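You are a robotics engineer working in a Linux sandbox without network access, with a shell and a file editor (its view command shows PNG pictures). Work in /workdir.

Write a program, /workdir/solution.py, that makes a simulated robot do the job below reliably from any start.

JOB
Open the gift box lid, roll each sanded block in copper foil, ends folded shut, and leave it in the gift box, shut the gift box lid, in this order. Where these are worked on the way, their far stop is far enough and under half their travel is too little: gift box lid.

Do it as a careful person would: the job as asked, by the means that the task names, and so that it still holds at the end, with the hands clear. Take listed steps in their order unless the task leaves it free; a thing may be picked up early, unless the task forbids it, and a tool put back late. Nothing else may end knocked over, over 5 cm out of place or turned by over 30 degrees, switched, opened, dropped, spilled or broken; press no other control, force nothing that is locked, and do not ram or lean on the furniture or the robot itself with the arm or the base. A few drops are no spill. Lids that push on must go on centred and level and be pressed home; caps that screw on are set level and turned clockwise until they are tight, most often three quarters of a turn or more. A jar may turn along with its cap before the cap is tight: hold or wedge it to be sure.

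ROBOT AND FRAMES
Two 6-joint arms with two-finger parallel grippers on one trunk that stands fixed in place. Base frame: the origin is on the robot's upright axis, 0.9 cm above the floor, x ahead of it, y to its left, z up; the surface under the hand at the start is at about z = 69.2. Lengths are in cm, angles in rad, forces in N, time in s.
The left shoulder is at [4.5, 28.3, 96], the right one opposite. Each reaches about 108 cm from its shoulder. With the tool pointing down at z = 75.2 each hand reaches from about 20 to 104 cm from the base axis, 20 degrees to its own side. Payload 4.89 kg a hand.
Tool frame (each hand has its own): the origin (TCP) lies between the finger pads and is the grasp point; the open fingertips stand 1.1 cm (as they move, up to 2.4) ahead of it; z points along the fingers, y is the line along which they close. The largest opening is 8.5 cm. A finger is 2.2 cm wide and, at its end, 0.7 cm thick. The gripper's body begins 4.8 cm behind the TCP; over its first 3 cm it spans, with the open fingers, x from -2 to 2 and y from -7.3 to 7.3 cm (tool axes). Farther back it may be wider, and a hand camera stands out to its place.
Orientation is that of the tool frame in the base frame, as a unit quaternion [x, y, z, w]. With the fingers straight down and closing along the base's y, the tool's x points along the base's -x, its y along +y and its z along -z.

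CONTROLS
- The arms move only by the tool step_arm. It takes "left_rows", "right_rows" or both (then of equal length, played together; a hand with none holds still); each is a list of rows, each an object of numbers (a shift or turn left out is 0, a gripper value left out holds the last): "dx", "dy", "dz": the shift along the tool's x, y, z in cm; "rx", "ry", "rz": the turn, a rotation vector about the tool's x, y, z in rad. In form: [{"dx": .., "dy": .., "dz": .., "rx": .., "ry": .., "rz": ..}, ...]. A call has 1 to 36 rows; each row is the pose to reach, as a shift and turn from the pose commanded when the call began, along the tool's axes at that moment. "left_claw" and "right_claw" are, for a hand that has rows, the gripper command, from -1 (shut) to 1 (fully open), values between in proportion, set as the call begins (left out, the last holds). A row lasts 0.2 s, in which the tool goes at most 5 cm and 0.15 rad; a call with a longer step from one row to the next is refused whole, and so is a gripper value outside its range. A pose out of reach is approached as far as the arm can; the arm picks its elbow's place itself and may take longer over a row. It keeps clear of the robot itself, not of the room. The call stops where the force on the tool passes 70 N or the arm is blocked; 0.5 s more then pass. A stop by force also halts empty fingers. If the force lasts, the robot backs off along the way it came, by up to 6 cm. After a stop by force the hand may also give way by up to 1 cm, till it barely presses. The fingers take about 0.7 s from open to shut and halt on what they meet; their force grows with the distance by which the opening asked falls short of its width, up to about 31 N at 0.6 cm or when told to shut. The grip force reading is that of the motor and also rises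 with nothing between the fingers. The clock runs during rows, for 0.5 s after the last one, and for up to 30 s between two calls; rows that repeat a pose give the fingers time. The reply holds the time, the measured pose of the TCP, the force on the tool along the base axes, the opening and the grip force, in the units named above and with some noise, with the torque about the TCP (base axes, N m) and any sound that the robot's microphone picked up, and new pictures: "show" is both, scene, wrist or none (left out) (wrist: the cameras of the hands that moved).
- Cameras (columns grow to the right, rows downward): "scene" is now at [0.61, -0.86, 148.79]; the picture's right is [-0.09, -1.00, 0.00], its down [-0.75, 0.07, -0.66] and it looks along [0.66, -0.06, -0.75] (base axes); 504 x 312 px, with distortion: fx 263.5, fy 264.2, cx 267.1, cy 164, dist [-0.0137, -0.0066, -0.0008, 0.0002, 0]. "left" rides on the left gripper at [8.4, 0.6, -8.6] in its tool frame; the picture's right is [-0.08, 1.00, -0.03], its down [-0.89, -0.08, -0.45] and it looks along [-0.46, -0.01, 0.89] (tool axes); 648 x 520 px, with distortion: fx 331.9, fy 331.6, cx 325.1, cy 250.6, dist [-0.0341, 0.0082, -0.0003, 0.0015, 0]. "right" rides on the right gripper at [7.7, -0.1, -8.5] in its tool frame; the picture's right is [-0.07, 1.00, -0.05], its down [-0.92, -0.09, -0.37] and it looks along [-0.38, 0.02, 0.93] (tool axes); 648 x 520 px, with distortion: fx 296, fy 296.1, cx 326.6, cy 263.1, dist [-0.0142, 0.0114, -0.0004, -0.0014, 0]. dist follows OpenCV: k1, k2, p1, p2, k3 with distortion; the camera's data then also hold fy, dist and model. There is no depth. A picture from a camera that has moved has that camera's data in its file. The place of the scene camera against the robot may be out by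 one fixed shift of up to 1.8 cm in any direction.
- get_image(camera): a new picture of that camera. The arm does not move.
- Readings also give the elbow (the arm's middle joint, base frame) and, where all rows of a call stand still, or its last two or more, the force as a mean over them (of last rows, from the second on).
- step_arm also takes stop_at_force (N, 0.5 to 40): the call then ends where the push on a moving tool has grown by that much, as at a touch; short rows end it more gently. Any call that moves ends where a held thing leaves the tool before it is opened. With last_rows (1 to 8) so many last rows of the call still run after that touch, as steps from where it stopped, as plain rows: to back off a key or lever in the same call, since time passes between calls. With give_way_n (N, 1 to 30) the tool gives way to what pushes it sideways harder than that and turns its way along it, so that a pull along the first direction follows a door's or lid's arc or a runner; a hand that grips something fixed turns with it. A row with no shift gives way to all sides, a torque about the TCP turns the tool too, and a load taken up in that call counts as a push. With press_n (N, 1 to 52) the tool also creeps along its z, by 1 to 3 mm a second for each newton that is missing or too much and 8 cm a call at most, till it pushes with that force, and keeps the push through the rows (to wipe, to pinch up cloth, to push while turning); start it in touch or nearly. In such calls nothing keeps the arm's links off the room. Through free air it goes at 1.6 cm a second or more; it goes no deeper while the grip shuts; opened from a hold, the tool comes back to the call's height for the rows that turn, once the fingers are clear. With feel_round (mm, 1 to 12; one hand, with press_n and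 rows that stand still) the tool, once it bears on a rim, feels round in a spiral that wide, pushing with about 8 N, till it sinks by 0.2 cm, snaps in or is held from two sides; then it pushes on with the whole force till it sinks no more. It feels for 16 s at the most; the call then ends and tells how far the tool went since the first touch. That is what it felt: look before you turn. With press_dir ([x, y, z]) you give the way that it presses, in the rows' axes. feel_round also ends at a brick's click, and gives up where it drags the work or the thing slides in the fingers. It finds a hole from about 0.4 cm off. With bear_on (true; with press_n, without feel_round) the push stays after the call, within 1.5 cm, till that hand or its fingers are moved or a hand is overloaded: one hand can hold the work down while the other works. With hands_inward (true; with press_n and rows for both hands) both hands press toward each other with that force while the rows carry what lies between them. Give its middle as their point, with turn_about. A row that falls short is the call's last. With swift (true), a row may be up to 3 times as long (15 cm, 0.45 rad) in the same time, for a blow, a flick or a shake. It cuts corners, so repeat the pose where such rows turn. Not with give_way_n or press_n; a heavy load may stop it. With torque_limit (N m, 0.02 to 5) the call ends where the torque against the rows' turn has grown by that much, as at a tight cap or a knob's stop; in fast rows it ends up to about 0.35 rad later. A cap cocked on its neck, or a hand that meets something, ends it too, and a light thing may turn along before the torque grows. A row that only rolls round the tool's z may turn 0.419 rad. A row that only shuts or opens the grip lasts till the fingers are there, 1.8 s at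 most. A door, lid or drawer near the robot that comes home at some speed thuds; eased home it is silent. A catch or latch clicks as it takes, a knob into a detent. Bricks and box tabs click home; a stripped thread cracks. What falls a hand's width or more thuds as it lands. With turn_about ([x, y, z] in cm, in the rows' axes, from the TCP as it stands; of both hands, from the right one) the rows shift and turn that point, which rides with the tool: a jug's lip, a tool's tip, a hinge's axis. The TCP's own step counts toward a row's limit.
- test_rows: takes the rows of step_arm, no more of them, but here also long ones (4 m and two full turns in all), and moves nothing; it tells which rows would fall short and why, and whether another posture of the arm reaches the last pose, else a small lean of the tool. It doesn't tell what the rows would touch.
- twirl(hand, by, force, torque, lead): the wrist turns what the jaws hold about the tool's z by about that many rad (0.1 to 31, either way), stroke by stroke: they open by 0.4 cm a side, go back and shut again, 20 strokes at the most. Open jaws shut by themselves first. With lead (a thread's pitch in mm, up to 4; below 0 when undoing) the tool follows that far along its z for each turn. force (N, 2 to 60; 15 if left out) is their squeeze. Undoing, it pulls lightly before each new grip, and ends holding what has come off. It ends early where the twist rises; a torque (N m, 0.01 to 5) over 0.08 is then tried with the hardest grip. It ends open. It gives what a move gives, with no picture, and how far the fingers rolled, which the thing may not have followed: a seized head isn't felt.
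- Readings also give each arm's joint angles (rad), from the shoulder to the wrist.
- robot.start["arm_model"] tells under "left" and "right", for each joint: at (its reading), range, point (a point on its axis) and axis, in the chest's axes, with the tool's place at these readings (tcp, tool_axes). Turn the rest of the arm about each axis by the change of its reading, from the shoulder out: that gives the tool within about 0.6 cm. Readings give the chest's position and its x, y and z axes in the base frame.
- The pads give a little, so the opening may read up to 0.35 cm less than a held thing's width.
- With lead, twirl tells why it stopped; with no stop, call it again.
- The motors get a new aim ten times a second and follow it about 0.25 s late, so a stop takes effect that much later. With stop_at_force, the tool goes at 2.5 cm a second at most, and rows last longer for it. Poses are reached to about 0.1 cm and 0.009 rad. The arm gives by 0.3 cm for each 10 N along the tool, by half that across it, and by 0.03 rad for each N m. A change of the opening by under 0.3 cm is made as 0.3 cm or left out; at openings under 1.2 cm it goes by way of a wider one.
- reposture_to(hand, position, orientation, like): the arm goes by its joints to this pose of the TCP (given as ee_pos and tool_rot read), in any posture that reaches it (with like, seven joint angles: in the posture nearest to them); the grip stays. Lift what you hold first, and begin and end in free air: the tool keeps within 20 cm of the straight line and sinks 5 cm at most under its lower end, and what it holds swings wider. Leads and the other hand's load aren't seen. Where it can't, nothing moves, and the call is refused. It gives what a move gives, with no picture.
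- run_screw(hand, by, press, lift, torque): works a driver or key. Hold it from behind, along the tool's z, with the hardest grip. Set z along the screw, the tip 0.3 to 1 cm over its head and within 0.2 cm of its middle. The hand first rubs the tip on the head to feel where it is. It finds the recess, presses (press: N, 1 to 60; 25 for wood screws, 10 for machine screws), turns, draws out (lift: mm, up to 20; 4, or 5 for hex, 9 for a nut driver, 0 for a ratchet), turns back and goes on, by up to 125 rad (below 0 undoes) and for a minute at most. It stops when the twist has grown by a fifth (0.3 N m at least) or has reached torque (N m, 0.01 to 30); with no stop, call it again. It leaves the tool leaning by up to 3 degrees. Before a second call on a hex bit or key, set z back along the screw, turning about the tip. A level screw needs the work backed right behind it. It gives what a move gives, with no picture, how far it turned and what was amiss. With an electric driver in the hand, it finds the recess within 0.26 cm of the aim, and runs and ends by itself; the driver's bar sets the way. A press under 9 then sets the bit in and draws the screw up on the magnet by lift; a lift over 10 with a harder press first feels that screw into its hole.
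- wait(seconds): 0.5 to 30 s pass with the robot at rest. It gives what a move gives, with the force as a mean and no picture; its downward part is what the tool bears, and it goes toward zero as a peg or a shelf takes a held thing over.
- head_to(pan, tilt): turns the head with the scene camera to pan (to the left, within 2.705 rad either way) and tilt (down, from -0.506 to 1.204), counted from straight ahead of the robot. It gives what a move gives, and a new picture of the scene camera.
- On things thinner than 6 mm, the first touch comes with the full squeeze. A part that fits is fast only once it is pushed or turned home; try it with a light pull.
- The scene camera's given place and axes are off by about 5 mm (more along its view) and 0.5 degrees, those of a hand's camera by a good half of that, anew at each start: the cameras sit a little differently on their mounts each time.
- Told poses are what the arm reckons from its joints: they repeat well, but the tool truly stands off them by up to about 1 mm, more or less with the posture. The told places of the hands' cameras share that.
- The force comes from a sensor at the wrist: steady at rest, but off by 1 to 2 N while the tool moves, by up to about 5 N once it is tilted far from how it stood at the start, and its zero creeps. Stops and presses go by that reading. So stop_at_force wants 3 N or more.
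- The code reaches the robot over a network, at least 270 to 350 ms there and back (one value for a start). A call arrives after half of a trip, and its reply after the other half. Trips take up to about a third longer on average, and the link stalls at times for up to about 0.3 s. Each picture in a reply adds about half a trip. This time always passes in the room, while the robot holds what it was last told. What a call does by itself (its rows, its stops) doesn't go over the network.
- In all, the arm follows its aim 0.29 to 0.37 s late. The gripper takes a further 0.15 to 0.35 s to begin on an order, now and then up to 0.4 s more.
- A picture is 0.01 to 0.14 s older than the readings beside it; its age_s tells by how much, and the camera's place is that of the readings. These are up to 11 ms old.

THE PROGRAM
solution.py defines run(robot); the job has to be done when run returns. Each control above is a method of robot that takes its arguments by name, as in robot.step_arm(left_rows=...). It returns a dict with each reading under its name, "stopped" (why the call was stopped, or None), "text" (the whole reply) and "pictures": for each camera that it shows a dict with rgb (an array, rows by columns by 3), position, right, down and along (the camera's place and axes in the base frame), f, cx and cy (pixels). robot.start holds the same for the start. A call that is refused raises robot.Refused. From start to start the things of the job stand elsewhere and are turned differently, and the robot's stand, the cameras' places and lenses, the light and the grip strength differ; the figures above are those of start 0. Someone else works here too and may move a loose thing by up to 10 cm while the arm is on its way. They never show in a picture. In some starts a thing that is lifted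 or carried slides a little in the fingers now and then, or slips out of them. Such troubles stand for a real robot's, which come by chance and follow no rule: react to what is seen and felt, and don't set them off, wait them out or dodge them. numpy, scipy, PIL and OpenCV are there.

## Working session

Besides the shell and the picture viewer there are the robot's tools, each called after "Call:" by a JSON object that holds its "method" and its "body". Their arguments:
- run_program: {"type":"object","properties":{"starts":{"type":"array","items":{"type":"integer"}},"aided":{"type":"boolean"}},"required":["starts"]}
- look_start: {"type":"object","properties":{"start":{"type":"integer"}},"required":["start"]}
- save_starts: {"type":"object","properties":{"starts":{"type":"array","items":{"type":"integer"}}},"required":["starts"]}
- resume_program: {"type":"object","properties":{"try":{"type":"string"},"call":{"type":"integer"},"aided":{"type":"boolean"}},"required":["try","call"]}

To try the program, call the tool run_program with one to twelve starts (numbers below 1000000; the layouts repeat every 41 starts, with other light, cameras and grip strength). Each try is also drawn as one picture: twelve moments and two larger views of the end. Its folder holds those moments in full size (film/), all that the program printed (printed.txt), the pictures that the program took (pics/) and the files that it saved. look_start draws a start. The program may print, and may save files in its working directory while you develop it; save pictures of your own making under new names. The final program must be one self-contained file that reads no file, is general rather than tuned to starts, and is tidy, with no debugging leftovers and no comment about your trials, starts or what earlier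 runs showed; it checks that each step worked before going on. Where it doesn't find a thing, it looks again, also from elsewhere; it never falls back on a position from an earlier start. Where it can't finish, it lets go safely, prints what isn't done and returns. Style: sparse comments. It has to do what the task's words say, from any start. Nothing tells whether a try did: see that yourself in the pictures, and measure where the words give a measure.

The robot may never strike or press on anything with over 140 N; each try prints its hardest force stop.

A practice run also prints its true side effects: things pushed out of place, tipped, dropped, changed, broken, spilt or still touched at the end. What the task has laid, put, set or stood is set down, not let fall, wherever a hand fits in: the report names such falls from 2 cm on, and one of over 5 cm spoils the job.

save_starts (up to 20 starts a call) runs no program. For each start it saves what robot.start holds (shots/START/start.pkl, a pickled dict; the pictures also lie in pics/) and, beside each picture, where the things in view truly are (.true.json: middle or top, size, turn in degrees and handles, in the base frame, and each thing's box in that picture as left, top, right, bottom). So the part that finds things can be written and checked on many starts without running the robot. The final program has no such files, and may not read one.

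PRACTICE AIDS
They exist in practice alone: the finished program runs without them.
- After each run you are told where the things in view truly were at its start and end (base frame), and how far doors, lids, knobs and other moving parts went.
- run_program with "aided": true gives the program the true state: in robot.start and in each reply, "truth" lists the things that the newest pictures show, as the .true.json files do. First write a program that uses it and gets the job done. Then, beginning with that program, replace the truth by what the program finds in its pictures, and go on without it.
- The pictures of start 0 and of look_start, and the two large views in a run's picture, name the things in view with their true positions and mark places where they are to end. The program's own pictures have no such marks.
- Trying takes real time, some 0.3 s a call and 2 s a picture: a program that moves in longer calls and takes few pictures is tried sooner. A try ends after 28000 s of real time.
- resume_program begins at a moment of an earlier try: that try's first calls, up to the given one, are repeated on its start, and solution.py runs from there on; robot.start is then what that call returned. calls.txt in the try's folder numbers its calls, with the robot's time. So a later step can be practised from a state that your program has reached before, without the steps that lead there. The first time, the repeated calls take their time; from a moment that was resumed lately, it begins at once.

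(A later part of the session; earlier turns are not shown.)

View /tmp/m.png

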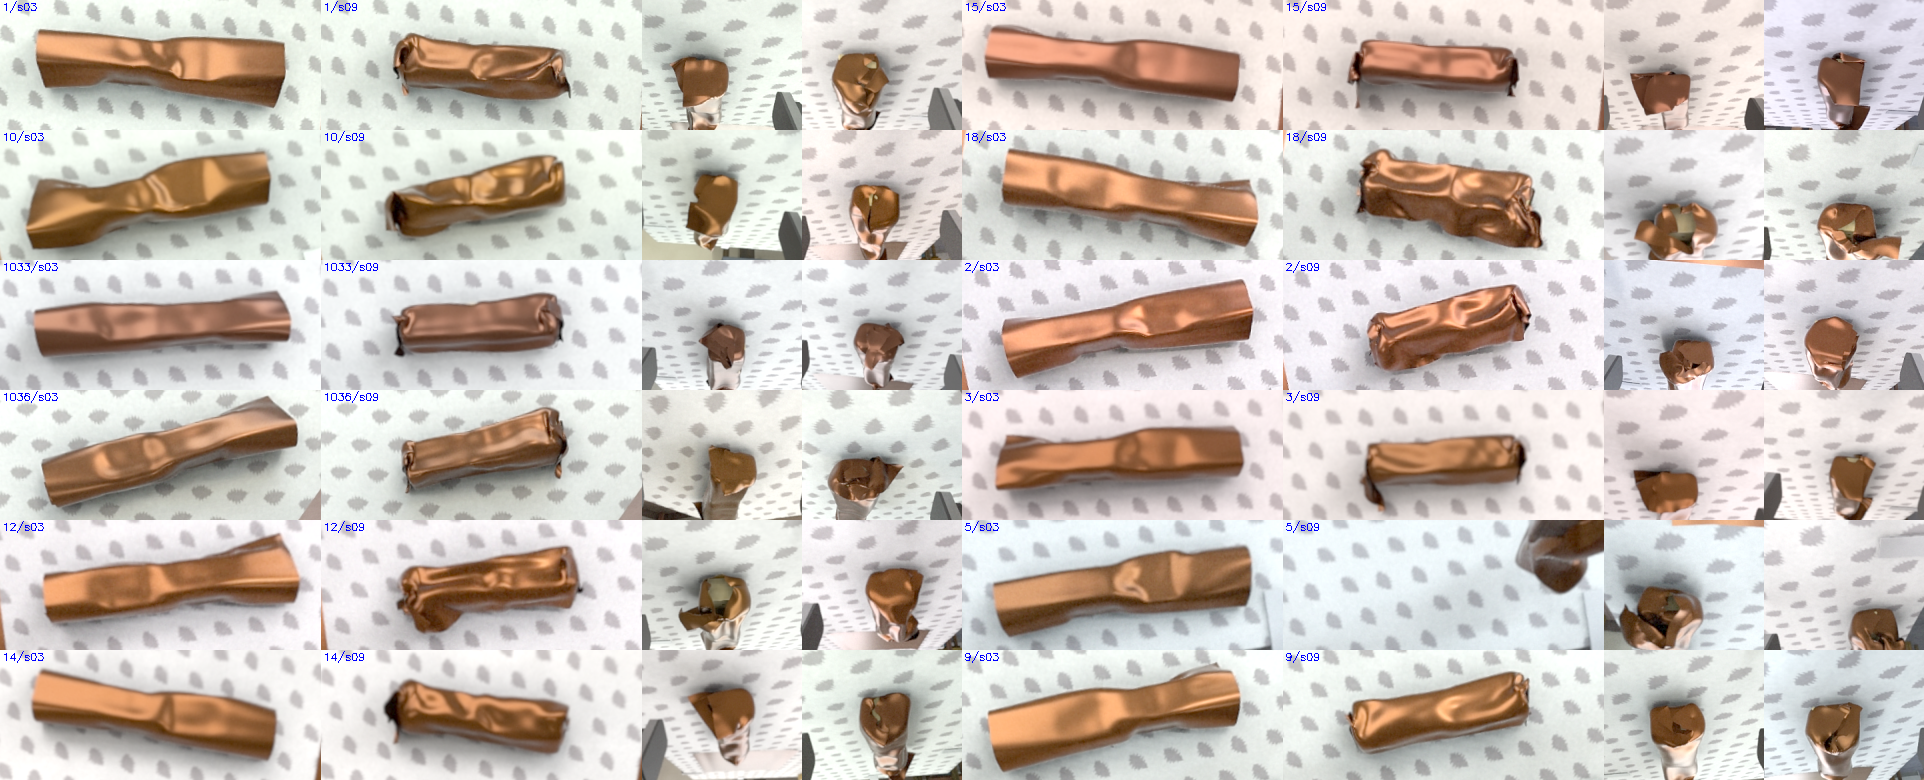

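```bash
cd /workdir && wc -l src/*.py dev/*.py && cat src/d_wrap.py
```

```text
   297 src/a_motion.py
   320 src/b_sight.py
   235 src/c_box.py
   325 src/d_wrap.py
   143 src/e_main.py
    19 dev/e1.py
    26 dev/e10.py
    41 dev/e11.py
    47 dev/e12.py
    26 dev/e13.py
    81 dev/e14.py
    48 dev/e15.py
    39 dev/e16.py
    49 dev/e17.py
    27 dev/e18.py
    23 dev/e19.py
    29 dev/e2.py
    38 dev/e20.py
    50 dev/e21.py
    48 dev/e22.py
    36 dev/e23.py
    34 dev/e24.py
     5 dev/e25.py
     5 dev/e26.py
    27 dev/e27.py
     4 dev/e28.py
    37 dev/e29.py
    45 dev/e3.py
    40 dev/e30.py
     8 dev/e31.py
    34 dev/e4.py
    21 dev/e5.py
    25 dev/e6.py
    33 dev/e7.py
    43 dev/e8.py
    29 dev/e9.py
    40 dev/eye.py
    58 dev/f1.py
    33 dev/f2.py
    25 dev/f3.py
    66 dev/f4.py
    57 dev/hook.py
   118 dev/lib0.py
    43 dev/spy.py
    15 dev/t_box.py
    18 dev/t_end.py
     9 dev/t_one.py
    19 dev/t_reach.py
    66 dev/t_roll.py
     8 dev/t_take.py
     2 dev/var.py
  2914 total
# ---------------------------------------------------------------- wrapping
# Sheet and parcel frames: x is the way the block rolls, y runs along the block.

FLAP = 4.2       # foil left before the block
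PINCH, LIFT, OUT = 0.35, 0, 0.25
SPAN = 2.6       # each hand's distance from the middle of the block while rolling


def seat(sheet, width=2.6):
    return sheet.pose * Pose(X * (FLAP + (width - sheet.size[0]) / 2))


def across_grip(width, side, lean=0.0, along=0.0):
    """A grip across something that lies on the table, in its own frame."""
    return Pose((0, side * along, 0.3 + PAD[0] * abs(np.sin(lean))), leaning(side, lean)).back(tip(width))


def holds(arm, width):
    return arm.loaded and -0.35 < arm.opening - width < 0.75


def roll_grip(arm, centre, angle, size, back=0.0, out=0.0):
    width, height = size
    pose = Pose(centre + Y * arm.side * (SPAN + out), leaning(arm.side, 0, angle))
    return pose.back(tip(width) - height / 2 + 0.2 + back)


def roll_plan(rig, frame):
    """How far to pull the block back and to skew the hands' swing, after the room this leaves."""
    best = None
    for pull, bias in ((0, 0), (2, 0), (4, 0), (5.5, 0), (5.5, -0.1), (5.5, -0.2)):
        place = frame * Pose(-X * pull)
        reach = min(arm.room(place * roll_grip(arm, (1.2, 0, 3.4), QUARTER / 2 + bias, (2.6, 1.8), 2.5))
                    for arm in rig.arms)
        option = min(reach, place.p[0] - 48, 17 - abs(place.p[1]), 30 * (0.32 - abs(place.yaw))), pull, bias
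        best = max(best or option, option)
        if reach > 1:
            break
    return best


def station(rig, sheet, obstacles, top):
    """The nearest free place for the sheet where both hands can roll, after its cost."""
    half = sheet.size[:2] / 2
    yaw = np.clip(sheet.pose.yaw, -0.27, 0.27)
    shifts = sorted(itertools.product(range(0, 27, 2), range(-28, 29, 2)), key=np.linalg.norm)
    best = np.inf, sheet.pose
    for shift in shifts:
        cost = 0.1 * np.linalg.norm(shift) + any(shift)
        if cost >= best[0]:
            break
        moved = Thing(level(sheet.pose.to_base((*shift, 0)), yaw), sheet.size)
        room, _, bias = roll_plan(rig, seat(moved))
        free = min(outside(obstacles, sheet.pose.toward(moved.pose, s), -half, half) for s in steps(0, 1, 5))
        cost += (2 * max(0, 0.5 + 0.5 * any(shift) - room) - 6 * bias + 2 * max(0, 1 - free)
                 + 2 * max(0, -inside(moved.outline(), top)))
        if cost < best[0]:
            best = cost, moved.pose
    return best


def wrap_order(rig, sheets, blocks, top):
    """Pairs sheets with blocks, in the order that leaves each pair the most room."""
    options = []
    for order in itertools.product(itertools.permutations(sheets), itertools.permutations(blocks)):
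        pairs, jobs, total = list(zip(*order)), [], 0
        for done, (sheet, block) in enumerate(pairs, 1):
            later = [thing.outline() for pair in pairs[done:] for thing in pair]
            cost, place = station(rig, sheet, np.vstack([np.zeros(3), *later]), top)
            total += cost + 0.05 * np.linalg.norm(block.pose.p - sheet.pose.p)
            jobs.append((sheet, block, place))
        options.append((total, jobs))
    return min(options, key=lambda option: option[0])[1]


def transfer_plan(rig, thing, goal):
    """The hand that carries a block or parcel to the goal, with its poses at both ends."""
    options = []
    for arm, side, lean, yaw in itertools.product(rig.arms, (1, -1), (0, 0.3, -0.3, 0.6, -0.6), (0, np.pi)):
        grip = across_grip(thing.size[0], side, lean)
        first, last = thing.pose * grip, goal * level((0, 0, 0), yaw) * grip
        room = arm.room(first, last, first + UP * 9, last + UP * 9)
        handy = 0.01 * arm.side * (first.p[1] + last.p[1] + 3 * last.R[1, 0])
        options.append((min(room, 2) - abs(lean) + handy, arm, first, last))
    return max(options, key=lambda option: option[0])[1:]


def pick_up(arm, pose, width):
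    for spare in (2.6, 1.0):
        arm.travel(pose + UP * 3.5, CLEAR if spare > 1 else 0, grip=width + spare)
        arm.move(pose, speed=0.5, stop_at_force=8)
        if arm.pose.p[2] < pose.p[2] + 0.4:
            arm.move(pose)
            arm.clasp(width - 0.2)
            break
    gripped = arm.loaded and abs(arm.opening - width) < 0.9
    if not gripped:
        arm.move(3, grip=width + 1.5)
    arm.move(arm.goal + UP * 1.5, arm.goal + UP * 4)
    return gripped and arm.loaded


def set_down(arm, pose):
    """Tells whether the load was still in the hand when it got there."""
    arm.travel(pose + UP * 6, 9)
    if arm.loaded:
        arm.move(pose + UP * 0.05, speed=0.5, stop_at_force=8)
    held = arm.loaded
    arm.move(3, arm.goal + UP * 1.5, arm.goal + UP * 8, grip=arm.opening + 1)
    return held


def transfer(rig, thing, goal):
    arm, first, last = transfer_plan(rig, thing, goal)
    return pick_up(arm, first, thing.size[0]) and set_down(arm, last)


def seated(block, sheet):
    off = seat(sheet, block.size[0]).inverse() * block.pose
    return abs(off.p[0]) < 0.5 and abs(off.p[1]) < 0.5 and abs(wrapped(off.yaw, np.pi)) < 0.05


def slide_sheet(rig, sheet, place):
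    """Drags the sheet, with its block, under two fingertips."""
    arm = rig.nearer(sheet.pose.p)
    fingers = Pose((3.3, 0, tip(6)), leaning(arm.side, 0))
    arm.travel(sheet.pose * fingers + UP * 0.7, grip=6)
    arm.touch(-UP, 1.4)
    arm.move(4, place * sheet.pose.inverse() * arm.goal, speed=1.0, press_n=9)
    arm.ease_off()


def raise_flap(rig, arm, sheet, block):
    """Lifts the near edge with the open fingers' sides and lays it over the block."""
    helper = rig.other(arm)
    width, _, height = block.size
    shoved = sheet.pose.R[:, 0] * 0.5
    edge = sheet.pose * Pose(-X * sheet.size[0] / 2) + shoved
    frame = level(block.pose.p + shoved, edge.yaw)
    flap = edge.to_own(frame.p)[0] - width / 2

    def fork(x, z):
        return edge * Pose((x, 0, z), turn(Y, -0.055 * max(0, x - 1))) * Pose((-PAD[0], 0, tip(WIDE)), aim(-UP, -X))

    arm.travel(fork(-1.3, 0.6), grip=WIDE)
    arm.touch(-UP, 1.2)
    edge.p[2] = frame.p[2] = arm.pose.p[2] - tip(WIDE)
    arm.move(fork(-1.3, 0.02), fork(0, 0.02), speed=0.4)

    pin = edge * fingertip(X * 14.2, leaning(arm.side, -0.45))
    aside = edge.R[:, 1] * helper.side
    helper.move(*helper.route(pin + (UP + aside) * 6), pin + UP * 0.5, grip=0)
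    helper.touch(-UP, 1.1, 4)
    helper.move(helper.goal + UP * -0.12)

    radius = flap - 1
    arc = [(0.2 + 0.25 * a + radius * (1 - np.cos(a)), radius * np.sin(a) + 0.02) for a in np.linspace(0, 1.7, 16)]
    x, z = arc[-1]
    arc += [(x + (flap + 1.6 - x) * np.sin(a), height + 0.9 + (z - height - 0.9) * np.cos(a))
            for a in steps(0, QUARTER, 7)]
    x, z = arc[-1]
    arm.move(*(fork(*point) for point in (*arc, (x - 2, z + 1.2), (x - 2, 7))), speed=0.9)
    rig.move({helper: [pin + UP * 2, pin + UP * 12 + aside * 14], arm: [2, fork(x - 2, 9)]})
    return frame


class Roll:
    """A block that is turned hand over hand, so that it winds up its sheet."""

    def __init__(self, rig, frame, block):
        self.rig, self.frame, self.block = rig, frame, block
        self.holder = rig.nearer(frame.p)
        _, self.pull, self.bias = roll_plan(rig, frame)
        self.quarters = 0

    @property
    def size(self):
        return np.roll(self.block.size[[0, 2]], self.quarters)

    def grip(self, arm, centre, angle, *offsets):
        return self.frame * roll_grip(arm, centre, angle, np.roll(self.size, arm is not self.holder), *offsets)

    def wind(self, quarters):
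        for _ in range(3):
            try:
                self.take()
                self.turn_to(quarters)
                arm = self.holder
                arm.move(3, arm.goal + UP * 2, arm.goal + UP * 9, grip=self.size[0] + 1.5)
                return Thing(self.frame, (self.size[0] + 0.2, self.block.size[1], self.size[1] + 0.2))
            except Trouble:
                self.rig.withdraw()
        raise Trouble("the block cannot be rolled")

    def take(self):
        """Closes in from far apart, which also lays the foil against the block. The width tells which face is up."""
        arm = self.holder
        pose = self.frame * across_grip(self.size[0], arm.side, along=SPAN)
        arm.travel(pose + UP * 3, 9, grip=8)
        arm.move(pose, speed=1.5)
        arm.clasp(self.size.max())
        self.quarters += int(np.argmin(abs(self.size + 0.1 - arm.opening)))
        self.check(arm, self.size[0])
        if self.pull:
            self.frame = self.frame * Pose(-X * self.pull)
            arm.move(pose + UP * 0.2, pose + UP * 0.2 + self.frame.R[:, 0] * -self.pull, speed=1.0)
            self.pull = 0

    def check(self, arm, width):
        if not holds(arm, width):
            raise Trouble("the block is not in the hand")

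    def turn_to(self, quarters):
        """Between two hand-overs the block dips to the table, which creases the foil."""
        first, last = self.bias - QUARTER / 2, self.bias + QUARTER / 2
        way = []
        while self.quarters < quarters:
            low, high = UP * (self.size[1] / 2 + 0.35), np.array([1.2, 0, 3.4 if self.quarters < 2 else 2.5])
            way += self.sweep(low, high, last)[1:]
            if self.quarters == 0:
                self.smooth_flap(way, self.frame * Pose(high, turn(Y, first)))
                way = []
            self.hand_over(way, high, first, last)
            low = UP * (self.size[1] / 2 + 0.35)
            if self.quarters > 2:
                way = self.sweep(low, high, first)[::-1]
            else:
                way = [self.grip(self.holder, high, angle) for angle in steps(first, 0, 7)]
                way += [self.grip(self.holder, low + (high - low) * s, 0) for s in (0.6, 0.25, 0)]
        self.holder.move(*way)
        self.check(self.holder, self.size[0])

    def sweep(self, low, high, angle):
        return [self.grip(self.holder, low + (high - low) * np.sin(QUARTER * s), angle * s)
                for s in np.linspace(0, 1, 7)]

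    def smooth_flap(self, way, held):
        """The free hand's fingers pass either side of the holding ones and wipe the flap onto the block."""
        arm = self.rig.other(self.holder)
        width, height = self.size

        def fork(back, out=0.0, gap=0.25):
            point = height / 2 + gap + PAD[0], arm.side * (out - 0.6), width / 2 + back + tip(WIDE)
            return held * Pose(point, aim(-UP, -X))

        nearing = [*arm.route(fork(5, 16), 0), fork(5, 8), fork(5, 3), fork(5), fork(2)]
        self.rig.move({self.holder: way, arm: nearing}, {arm: WIDE})
        arm.move(fork(-2.2), fork(-1, 0, 0.6), fork(6, 0, 0.6), speed=0.9)

    def hand_over(self, way, centre, first, last):
        giver, taker = self.holder, self.rig.other(self.holder)
        width, height = self.size
        if way:
            ready = taker.rows([self.grip(taker, centre + UP * 2, 0, 5, 14), self.grip(taker, centre, first, 5, 12)], 4)
        else:
            ready = taker.rows(taker.route(self.grip(taker, centre, first, 6, 8), 0), 4)
        nearing = [self.grip(taker, centre, first, *offsets)
                   for offsets in ((5, 8), (5, 4), (5, 1), (4.5, 0), (3.5, 0), (2.3, 0), (1.1, 0), (0, 0))]
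        self.rig.move({giver: way, taker: [*ready, max(0, len(way) - len(ready)), *nearing]}, {taker: height + 3})
        self.check(giver, width)
        taker.clasp(height)
        self.check(taker, height)
        leaving = [self.grip(giver, centre, last, *offsets) for offsets in ((1, 0), (2.5, 0), (4, 3), (5, 7.5), (5, 12))]
        giver.move(4, *leaving, grip=width + 1.3)
        self.check(taker, height)
        self.holder = taker
        self.quarters += 1


def shut_end(rig, arm, parcel):
    """One hand folds its end of the tube while the other holds the block."""
    holder, width = rig.other(arm), parcel.size[0]
    pose = parcel.pose * across_grip(width, holder.side, 0.6, 1.5)
    holder.travel(pose.back(6), 9, grip=width + 2.6)
    holder.move(pose.back(3), pose.back(1), pose)
    holder.clasp(width - 0.2)
    if not holds(holder, width):
        raise Trouble("the parcel is not in the hand")
    holder.move(pose + UP * LIFT)
    if not fold_end(arm, parcel):
        parcel.pose = parcel.pose * Pose(Y * arm.side)
    holder.move(pose)
    holder.move(3, pose.back(2), pose.back(8), grip=holder.opening + 1.5)


def end_fingers(arm, parcel, out, z, angle=0.0, aside=0.0, lean=0.0):
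    R = turn(X, -arm.side * lean) @ turn(UP, arm.side * angle) @ leaning(arm.side, 0)
    return parcel.pose * Pose((-aside, arm.side * (parcel.size[1] / 2 + out), z), R).back(tip())


def fold_end(arm, parcel):
    """Pinches the open tube into a fin, folds the fin aside and presses it to the block's end."""
    def move(*points, **options):
        arm.move(*(end_fingers(arm, parcel, *point) for point in points), **options)

    arm.move(*arm.route(end_fingers(arm, parcel, 2.2, 5), 9), grip=7.5)
    # The fingers grow longer as they shut.
    move((2.2, 2.5), (2.2, 0.3), (2.2, -0.85))
    move((2.2, 0.1), speed=0.25, grip=parcel.size[0] - 0.6)
    pinched = not arm.loaded
    if pinched:
        move(grip=PINCH)
        move(*((1.1 + 1.1 * np.cos(a) + OUT * a, 0.15, a, 1.2 * np.sin(a)) for a in steps(0, 1.6, 12)))
    arm.move(3, arm.goal + UP * 6, speed=1.5, grip=arm.opening + 0.8)
    if pinched:
        press_ends([arm], parcel)
    return pinched


def press_ends(arms, parcel, lean=0.0):
    def move(*points, **options):
        ways = {arm: [end_fingers(arm, parcel, *point, QUARTER, 0, lean) for point in points] for arm in arms}
        arms[0].rig.move(ways, dict.fromkeys(arms, 0), **options)

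    move((4.3, 6), (4.4, 5.9), (4.5, 3), (4.5, 0.3))
    move((0.85 - lean, 0.3), speed=0.5, stop_at_force=7)
    move((1.5, 0.3), (2.3, 0.3), (3, 1), (4, 7))


def slot(box, number):
    """Where a parcel is set down in the box: the first at the back, tilted to keep the hand off the wall."""
    x, tilt = ((3.0, -0.2), (-2.7, 0.1))[number % 2]
    return box * Pose((x, 0, 0.26 + 1.4 * abs(tilt)), turn(Y, tilt))
```

```bash
cd /workdir && cat src/e_main.py && cat dev/t_roll.py && cat dev/spy.py dev/hook.py tools/build.sh
```

```text
# ---------------------------------------------------------------- the job

def near(pose, goal, distance, angle):
    return np.hypot(*(pose.p - goal.p)[:2]) < distance and abs(wrapped(pose.yaw - goal.yaw)) < angle


@contextlib.contextmanager
def attempt(rig):
    """A step whose outcome is looked at afterwards, whatever went wrong in it."""
    try:
        yield
    except Trouble:
        rig.withdraw()


def open_box(rig, eye, box, place):
    for _ in range(7):
        with attempt(rig):
            if box.state in (ON_BACK, ON_LID):
                shift = box.pose.to_own(place.p)[0]
                lay_down(rig, box.pose * Pose(X * shift), shift, box.state[0])
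            elif not near(box.pose, place, 1.2, 0.13):
                carry_box(rig, box.pose, place)
            elif box.state != OPEN:
                open_lid(rig, box.pose)
        box = eye.find_box(place, box.pose)
        if box.state == OPEN and near(box.pose, place, 4, 0.35):
            return box
    raise Trouble("the lid does not open")


def make_ready(rig, eye, sheet, block, obstacles):
    """Lays the block on the sheet, and the sheet where it can be rolled."""
    slides, expected = 0, block.pose
    for _ in range(10):
        sheet = eye.find_sheet(sheet)
        block = eye.find_block(expected, block.pose)
        expected = block.pose
        _, place = station(rig, sheet, obstacles, eye.top)
        with attempt(rig):
            if not seated(block, sheet):
                if transfer(rig, block, seat(sheet, block.size[0])):
                    expected = seat(sheet)
            elif slides < 2 and not near(sheet.pose, place, 1.2 + slides, 0.05):
                slides += 1
                slide_sheet(rig, sheet, place)
                sheet = Thing(place, sheet.size)
                expected = seat(sheet)
            else:
                return sheet, block
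    raise Trouble("a block does not lie right on its sheet")


def roll_in(rig, eye, sheet, block, obstacles):
    for _ in range(3):
        sheet, block = make_ready(rig, eye, sheet, block, obstacles)
        frame = None
        with attempt(rig):
            frame = raise_flap(rig, rig.nearer(sheet.pose.p), sheet, block)
        if frame and eye.foil_at(frame * Pose(-X * (block.size[0] / 2 + 2.8)), (1.2, 16, 0)) < 0.5:
            return Roll(rig, frame, block).wind(4)
    raise Trouble("the edge of a sheet does not come up")


def shut_ends(rig, eye, parcel):
    seen = eye.find_foil(View.parcels, parcel)
    # The turns of foil can lie askew, so a small shift of the tube counts by half.
    parcel.pose = parcel.pose.toward(seen.pose, 0.5 if near(seen.pose, parcel.pose, 2, 0.15) else 1)
    ends = rig.arms
    for _ in range(3):
        for arm in ends:
            with attempt(rig):
                shut_end(rig, arm, parcel)
        with attempt(rig):
            # Folding one end tugs at the other, so both are pressed once more.
            rig.both(lambda arm: arm.route(end_fingers(arm, parcel, 7, 7, QUARTER, 0, 0.2), 9), grip=0)
            press_ends(rig.arms, parcel, 0.2)
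        seen = eye.find_foil(View.parcels, parcel)
        if not near(seen.pose, parcel.pose, 2.5, 0.2):
            parcel.pose = seen.pose
        rim = parcel.pose.to_own(seen.outline())[:, 1]
        ends = [arm for arm in rig.arms if max(arm.side * rim) > parcel.size[1] / 2 + 2]
        if not ends:
            return
    raise Trouble("an end of the foil stays open")


def pack(rig, eye, parcel, box, number):
    empty = box = eye.find_box(box.pose)

    def loose(view):
        return [seen for seen in view.parcels() if all(seen.distance(slot(box.pose, n).p) > 2 for n in range(number))]

    for _ in range(4):
        arrived = False
        with attempt(rig):
            arrived = transfer(rig, parcel, slot(box.pose, number))
        box = eye.find_box(box.pose)
        within = box.filled > empty.filled + 0.06
        if arrived and within:
            break
        try:
            parcel.pose = eye.find(loose, [parcel.pose.p, box.pose.p]).pose
        except Trouble:
            break
    if not within:
        raise Trouble("a parcel is not in the box")
    return box


def shut_box(rig, eye, box):
    front = box.pose.R[:, 0]
    for _ in range(6):
        pose = box.pose * level((0, 0, 0), np.pi * (box.pose.R[:, 0] @ front < 0))
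        pressed = box.state != OPEN
        with attempt(rig):
            (press_lid if pressed else lower_lid)(rig, pose)
        box = eye.find_box(pose)
        if pressed and box.state == SHUT:
            return
    raise Trouble("the lid does not shut")


def run(robot):
    rig = Rig(robot)
    eye = Eye(rig)
    left_to_do = ["open the lid", "wrap the blocks and put them in the box", "shut the lid"]
    try:
        sheets, blocks, box = eye.survey()
        jobs = wrap_order(rig, sheets, blocks, eye.top)
        box = open_box(rig, eye, box, work_place(rig, box.pose, jobs, eye.top))
        left_to_do.pop(0)
        for number, (sheet, block, _) in enumerate(jobs):
            others = [box, *(thing for job in jobs[number + 1:] for thing in job[:2])]
            parcel = roll_in(rig, eye, sheet, block, np.vstack([thing.outline() for thing in others]))
            shut_ends(rig, eye, parcel)
            box = pack(rig, eye, parcel, box, number)
        left_to_do.pop(0)
        shut_box(rig, eye, box)
    except Trouble as trouble:
        print(f"Stopped: {trouble}. Not done: {'; '.join(left_to_do)}.")
    finally:
        rig.withdraw()
# quick flap+roll test (aided)
import pickle
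LIDLOG=False
V=START//41
def state(rig,frame,tag,cams=('left','right')):
    b=s=None
    for c in cams:
        p=snap(rig.robot,c,'q'+tag+c[0])
        for t in truth(p,'sanded block'):
            if np.linalg.norm(t['centre']-frame.p)<8: b=t
        for t in truth(p,'copper foil sheet'):
            if np.linalg.norm(t['centre']-frame.p)<9: s=t
    o=f'Q {tag} w{rig.left.opening} {rig.right.opening}'
    if b: o+=f" b{np.round(frame.to_own(b['centre']),1)} yaw{wrapped(np.radians(b['yaw'])-QUARTER-frame.yaw,np.pi):.2f} t{b['tilt']}"
    if b and s:
        c=frame.to_own(s['own_corners'])-frame.to_own(b['centre']);o+=' c'+' '.join(str(np.round(k,1)) for k in c)
    log(re.sub(' +',' ',o).replace('[ ','['))
def watch(rig,roll):
    _mv=Rig.move
    def mv(ways,grips={},speed=4.5,**k):
        import sys
        f=sys._getframe(1)
        while f.f_code.co_name in('move','both','travel','touch'): f=f.f_back
        try: return _mv(rig,ways,grips,speed,**k)
        finally:
            if WATCH and roll.quarters<WATCH: state(rig,roll.frame,f.f_code.co_name[:4]+str(roll.quarters))
    rig.move=mv
WATCH=0;V={9:0,3:0,1:0,10:1,15:1,14:1,12:2,2:2,18:2,5:3,1033:3,1036:3}[START];PINCH,OUT=((.25,.12),(.4,.28))[V%2];LIFT=V//2*.9
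def setup(robot):
    robot=Spy(robot);rig=Rig(robot);eye=Eye(rig)
    _find=eye.find
    eye.find=lambda kind,*a:None if kind is View.boxes else _find(kind,*a)
    sheets,blocks,_=eye.survey()
    r=robot.start if truth(robot.start,'gift box lid') else robot.get_image(camera='scene')
    box=Thing(true_box(r,rig.table),(14,20,0))
    opts=[]
    for s in sheets:
        for b in blocks:
            ob=np.vstack([t.outline() for t in [box,*sheets,*blocks] if t is not s and t is not b])
            opts.append((station(rig,s,ob,eye.top)[0]+.01*b.distance(s.pose.p),s,b,ob))
    return (rig,eye,*min(opts,key=lambda o:o[0])[1:])
def final(rig,eye,pose,tag='tube'):
    v=eye.look(eye.on_table(pose.p),18);r=rig.robot.last;name=list(r['pictures'])[0];arm=getattr(rig,name);SN[0]+=1
    cv2.imwrite(f's{SN[0]:02d}_{tag}.png',v.picture['rgb'][...,::-1])
    pickle.dump(({k:x for k,x in v.picture.items() if k!='rgb'},r.get('truth'),name,arm.pose.p,arm.pose.R,rig.table),open(f's{SN[0]:02d}_{tag}.pkl','wb'))
    state(rig,pose,'END'+tag,[name])
def test(robot):
    rig,eye,sheet,block,ob=setup(robot)
    sheet,block=make_ready(rig,eye,sheet,block,ob)
    frame=raise_flap(rig,rig.nearer(sheet.pose.p),sheet,block)
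    final(rig,eye,frame,'flap')
    roll=Roll(rig,frame,block);log('Q holder',roll.holder.name,block.size);watch(rig,roll)
    try: roll.take();roll.turn_to(4);a=roll.holder;a.move(3,a.goal+UP*2,a.goal+UP*9,grip=roll.size[0]+1.5)
    except Trouble: del rig.move;rig.withdraw()
    final(rig,eye,roll.frame)
    rig.__dict__.pop('move',None)
    parcel=Thing(roll.frame,(roll.size[0]+.2,block.size[1],roll.size[1]+.2))
    for arm in rig.arms: shut_end(rig,arm,parcel);state(rig,roll.frame,'fold')
    rig.both(lambda arm: arm.route(end_fingers(arm, parcel, 7, 7, QUARTER, 0, 0.2), 9), grip=0);press_ends(rig.arms, parcel, 0.2)
    final(rig,eye,roll.frame)
    for arm in rig.arms:
        arm.travel(parcel.pose*Pose((0,arm.side*9,5),leaning(arm.side,.55)),9,grip=WIDE);snap(rig.robot,arm.name,'end')
def run(robot):
    try: test(robot)
    except Exception:
        import traceback;log('RAISE CRASH',traceback.format_exc())
# ================= spy on the real Eye (works aided or not)
import pickle
LIDLOG=False
_run=run
def run(robot):
    try: _run(Spy(robot))
    except Exception:
        import traceback;log('RAISE CRASH',traceback.format_exc())
_look=Eye.look
def look(s,point,distance,yaw=0.0,arms=None):
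    import sys
    f=sys._getframe(1);names=[]
    while f: names.append(f.f_code.co_name);f=f.f_back
    tag='cal' if arms else 'box' if distance in(22,26,34) and distance!=22 or distance==22 and 'find_block' not in names and 'find_foil' not in names else 'block' if 'find_block' in names else 'sheet' if 'find_sheet' in names else 'flap' if 'foil_at' in names else 'tube'
    v=_look(s,point,distance,yaw,arms);r=s.rig.robot.last;name=list(r['pictures'])[0];arm=getattr(s.rig,name);SN[0]+=1
    cv2.imwrite(f's{SN[0]:02d}_{tag}.png',v.picture['rgb'][...,::-1]);s.r=r;s.v=v;s.tag=f'{tag}{SN[0]}{name[0]}'
    pickle.dump(({k:x for k,x in v.picture.items() if k!='rgb'},r.get('truth'),name,arm.pose.p,arm.pose.R,s.rig.table),open(f's{SN[0]:02d}_{tag}.pkl','wb'))
    return v
Eye.look=look
_find=Eye.find
def find(s,kind,places,distance=18):
    t=_find(s,kind,places,distance);r=s.r;tb=s.rig.table;x=''
    if isinstance(t,Box): x=f'st{STATES.index(t.state)} sc{max(a[0] for a in s.v.fits):.0f} f{t.filled:.2f}'
    elif s.tag.startswith('tube'): x=f'{np.round(t.size[:2],1)}'
    e=''
    if r.get('truth'):
        try:
            T=[true_box(r,tb)] if isinstance(t,Box) else [u.pose for u in(true_sheets if t.size[0]>10 else true_blocks)(r,tb)]
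            u=min(T,key=lambda u:t.distance(u.p));e=np.r_[u.to_own(t.pose.p)[:2],10*wrapped(t.pose.yaw-u.yaw,np.pi*(1+isinstance(t,Box)))]
            e=f'ERR{np.round(e,1)}' if abs(e).max()>.25 else ''
            if isinstance(t,Box): x+=f" lid{truth(r,'gift box lid')[0]['now']}"
        except Exception: e='?'
    d=t.distance(places[0])
    log('SEE' if x or e or d>1 and SN[0]>13 else 'see',s.tag,f'off{d:.1f}' if d>.6 else '',x,e);return t
Eye.find=find
_cal=Eye.calibrate
def calibrate(s,arm,sheet):
    _cal(s,arm,sheet);log('cal',s.mount[arm],'table',round(s.rig.table,2),'glare',round(s.glare[arm]))
Eye.calibrate=calibrate
_fa=Eye.foil_at
def foil_at(s,*a):
    c=_fa(s,*a);log('SEE flap',round(float(c),2));return c
Eye.foil_at=foil_at
# ================= dev hooks
import builtins, os, re, time
def log(*a):
    with open('log.txt','a') as f: builtins.print(*a,file=f)
np.set_printoptions(precision=2,suppress=True,linewidth=200)
START=int((re.findall(r'start(\d+)',os.getcwd()) or [0])[0])
TRUTH={}
def truth(r,name,key='centre'):
    T=r.get('truth') or []
    if isinstance(T,dict): T=T.get('things',T)
    out=[]
    for t in T:
        if t['name']==name and key in t and all(t[key]!=o[key] for o in out): out.append(t)
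    return out
class Spy:
    def __init__(s,robot): s._r=robot;s.start=robot.start;s.Refused=robot.Refused;s.last=robot.start;s.n=0
    def __getattr__(s,name):
        def call(**kw):
            import sys
            r=getattr(s._r,name)(**kw);s.last=r;s.n+=1
            f=sys._getframe(1)
            while f.f_back and f.f_code.co_name in('step','move','both','touch','press','ease_off','<lambda>','travel','_st','mv'): f=f.f_back
            o=f"{s.n} [{r.get('time_s',0):.0f}] {f.f_code.co_name}"
            for h in('left','right'):
                if h+'_rows' in kw: o+=f" {h[0].upper()}{len(kw[h+'_rows'])} p{np.array(r[h+'_ee_pos'])} f{np.round(r[h+'_force'],0)} w{r[h+'_gripper_width']} g{r[h+'_grip_force']:.0f}"
            lid=truth(r,'gift box lid')
            if lid and LIDLOG: o+=f" lid {lid[0]['now']} pv{lid[0]['pivot']}"
            x=[re.sub(r'stopped in row (\d+).*as much as was asked.*',r'touch\1',l)[:150] for l in r['text'].split('\n') if l and (not l.startswith(('left','right','chest','head','time','pic','truth')) or 'reach' in l) and name=='step_arm']
            log(re.sub(' +',' ',o).replace('[ ','[').replace('. ',' ').replace('.]',']'),*x)
            return r
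        return call
LIDLOG=True
SN=[0]
def snap(robot,cam,tag=''):
    r=robot.get_image(camera=cam); SN[0]+=1
    cv2.imwrite(f's{SN[0]:02d}_{tag}.png',r['pictures'][cam]['rgb'][...,::-1]);return r
def true_box(r,table=None):
    lid=truth(r,'gift box lid')[0];pv=np.array(lid['pivot']);f=unit(np.cross(UP,lid['axis']))
    p=pv+f*6.9;p[2]=pv[2]-4.67 if table is None else table
    return level(p,heading(-f))
def true_sheets(r,table):
    o=[]
    for t in truth(r,'copper foil sheet'):
        c=np.array(t['own_corners'])
        if t['lies_open']>.9: o.append(Thing(level([*c.mean(0)[:2],table],heading(c[3]-c[0]+c[2]-c[1])),(17,19,0)))
    return o
def true_blocks(r,table):
    return [Thing(level([*t['centre'][:2],table],np.radians(t['yaw'])-QUARTER),(t['size'][1],t['size'][0],t['size'][2])) for t in truth(r,'sanded block')]
_ti=Trouble.__init__
def _t(s,*a): log('RAISE',*a);_ti(s,*a)
Trouble.__init__=_t
_step=Rig.step
def _st(s,parts,grips,options):
    r=_step(s,parts,grips,options)
    if DEVLOG: log('   dev',*[f"{a.name[0]}{a.pose.p-p[-1].p}{np.round(Rotation.from_matrix(a.pose.R@p[-1].R.T).as_rotvec()*1000)}" for a,p in parts.items()],'w',s.left.opening,s.right.opening)
    return r
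Rig.step=_st;DEVLOG=False
#!/bin/sh
cd /workdir; cat src/*.py "$@" > solution.py; python3 -m py_compile solution.py
```

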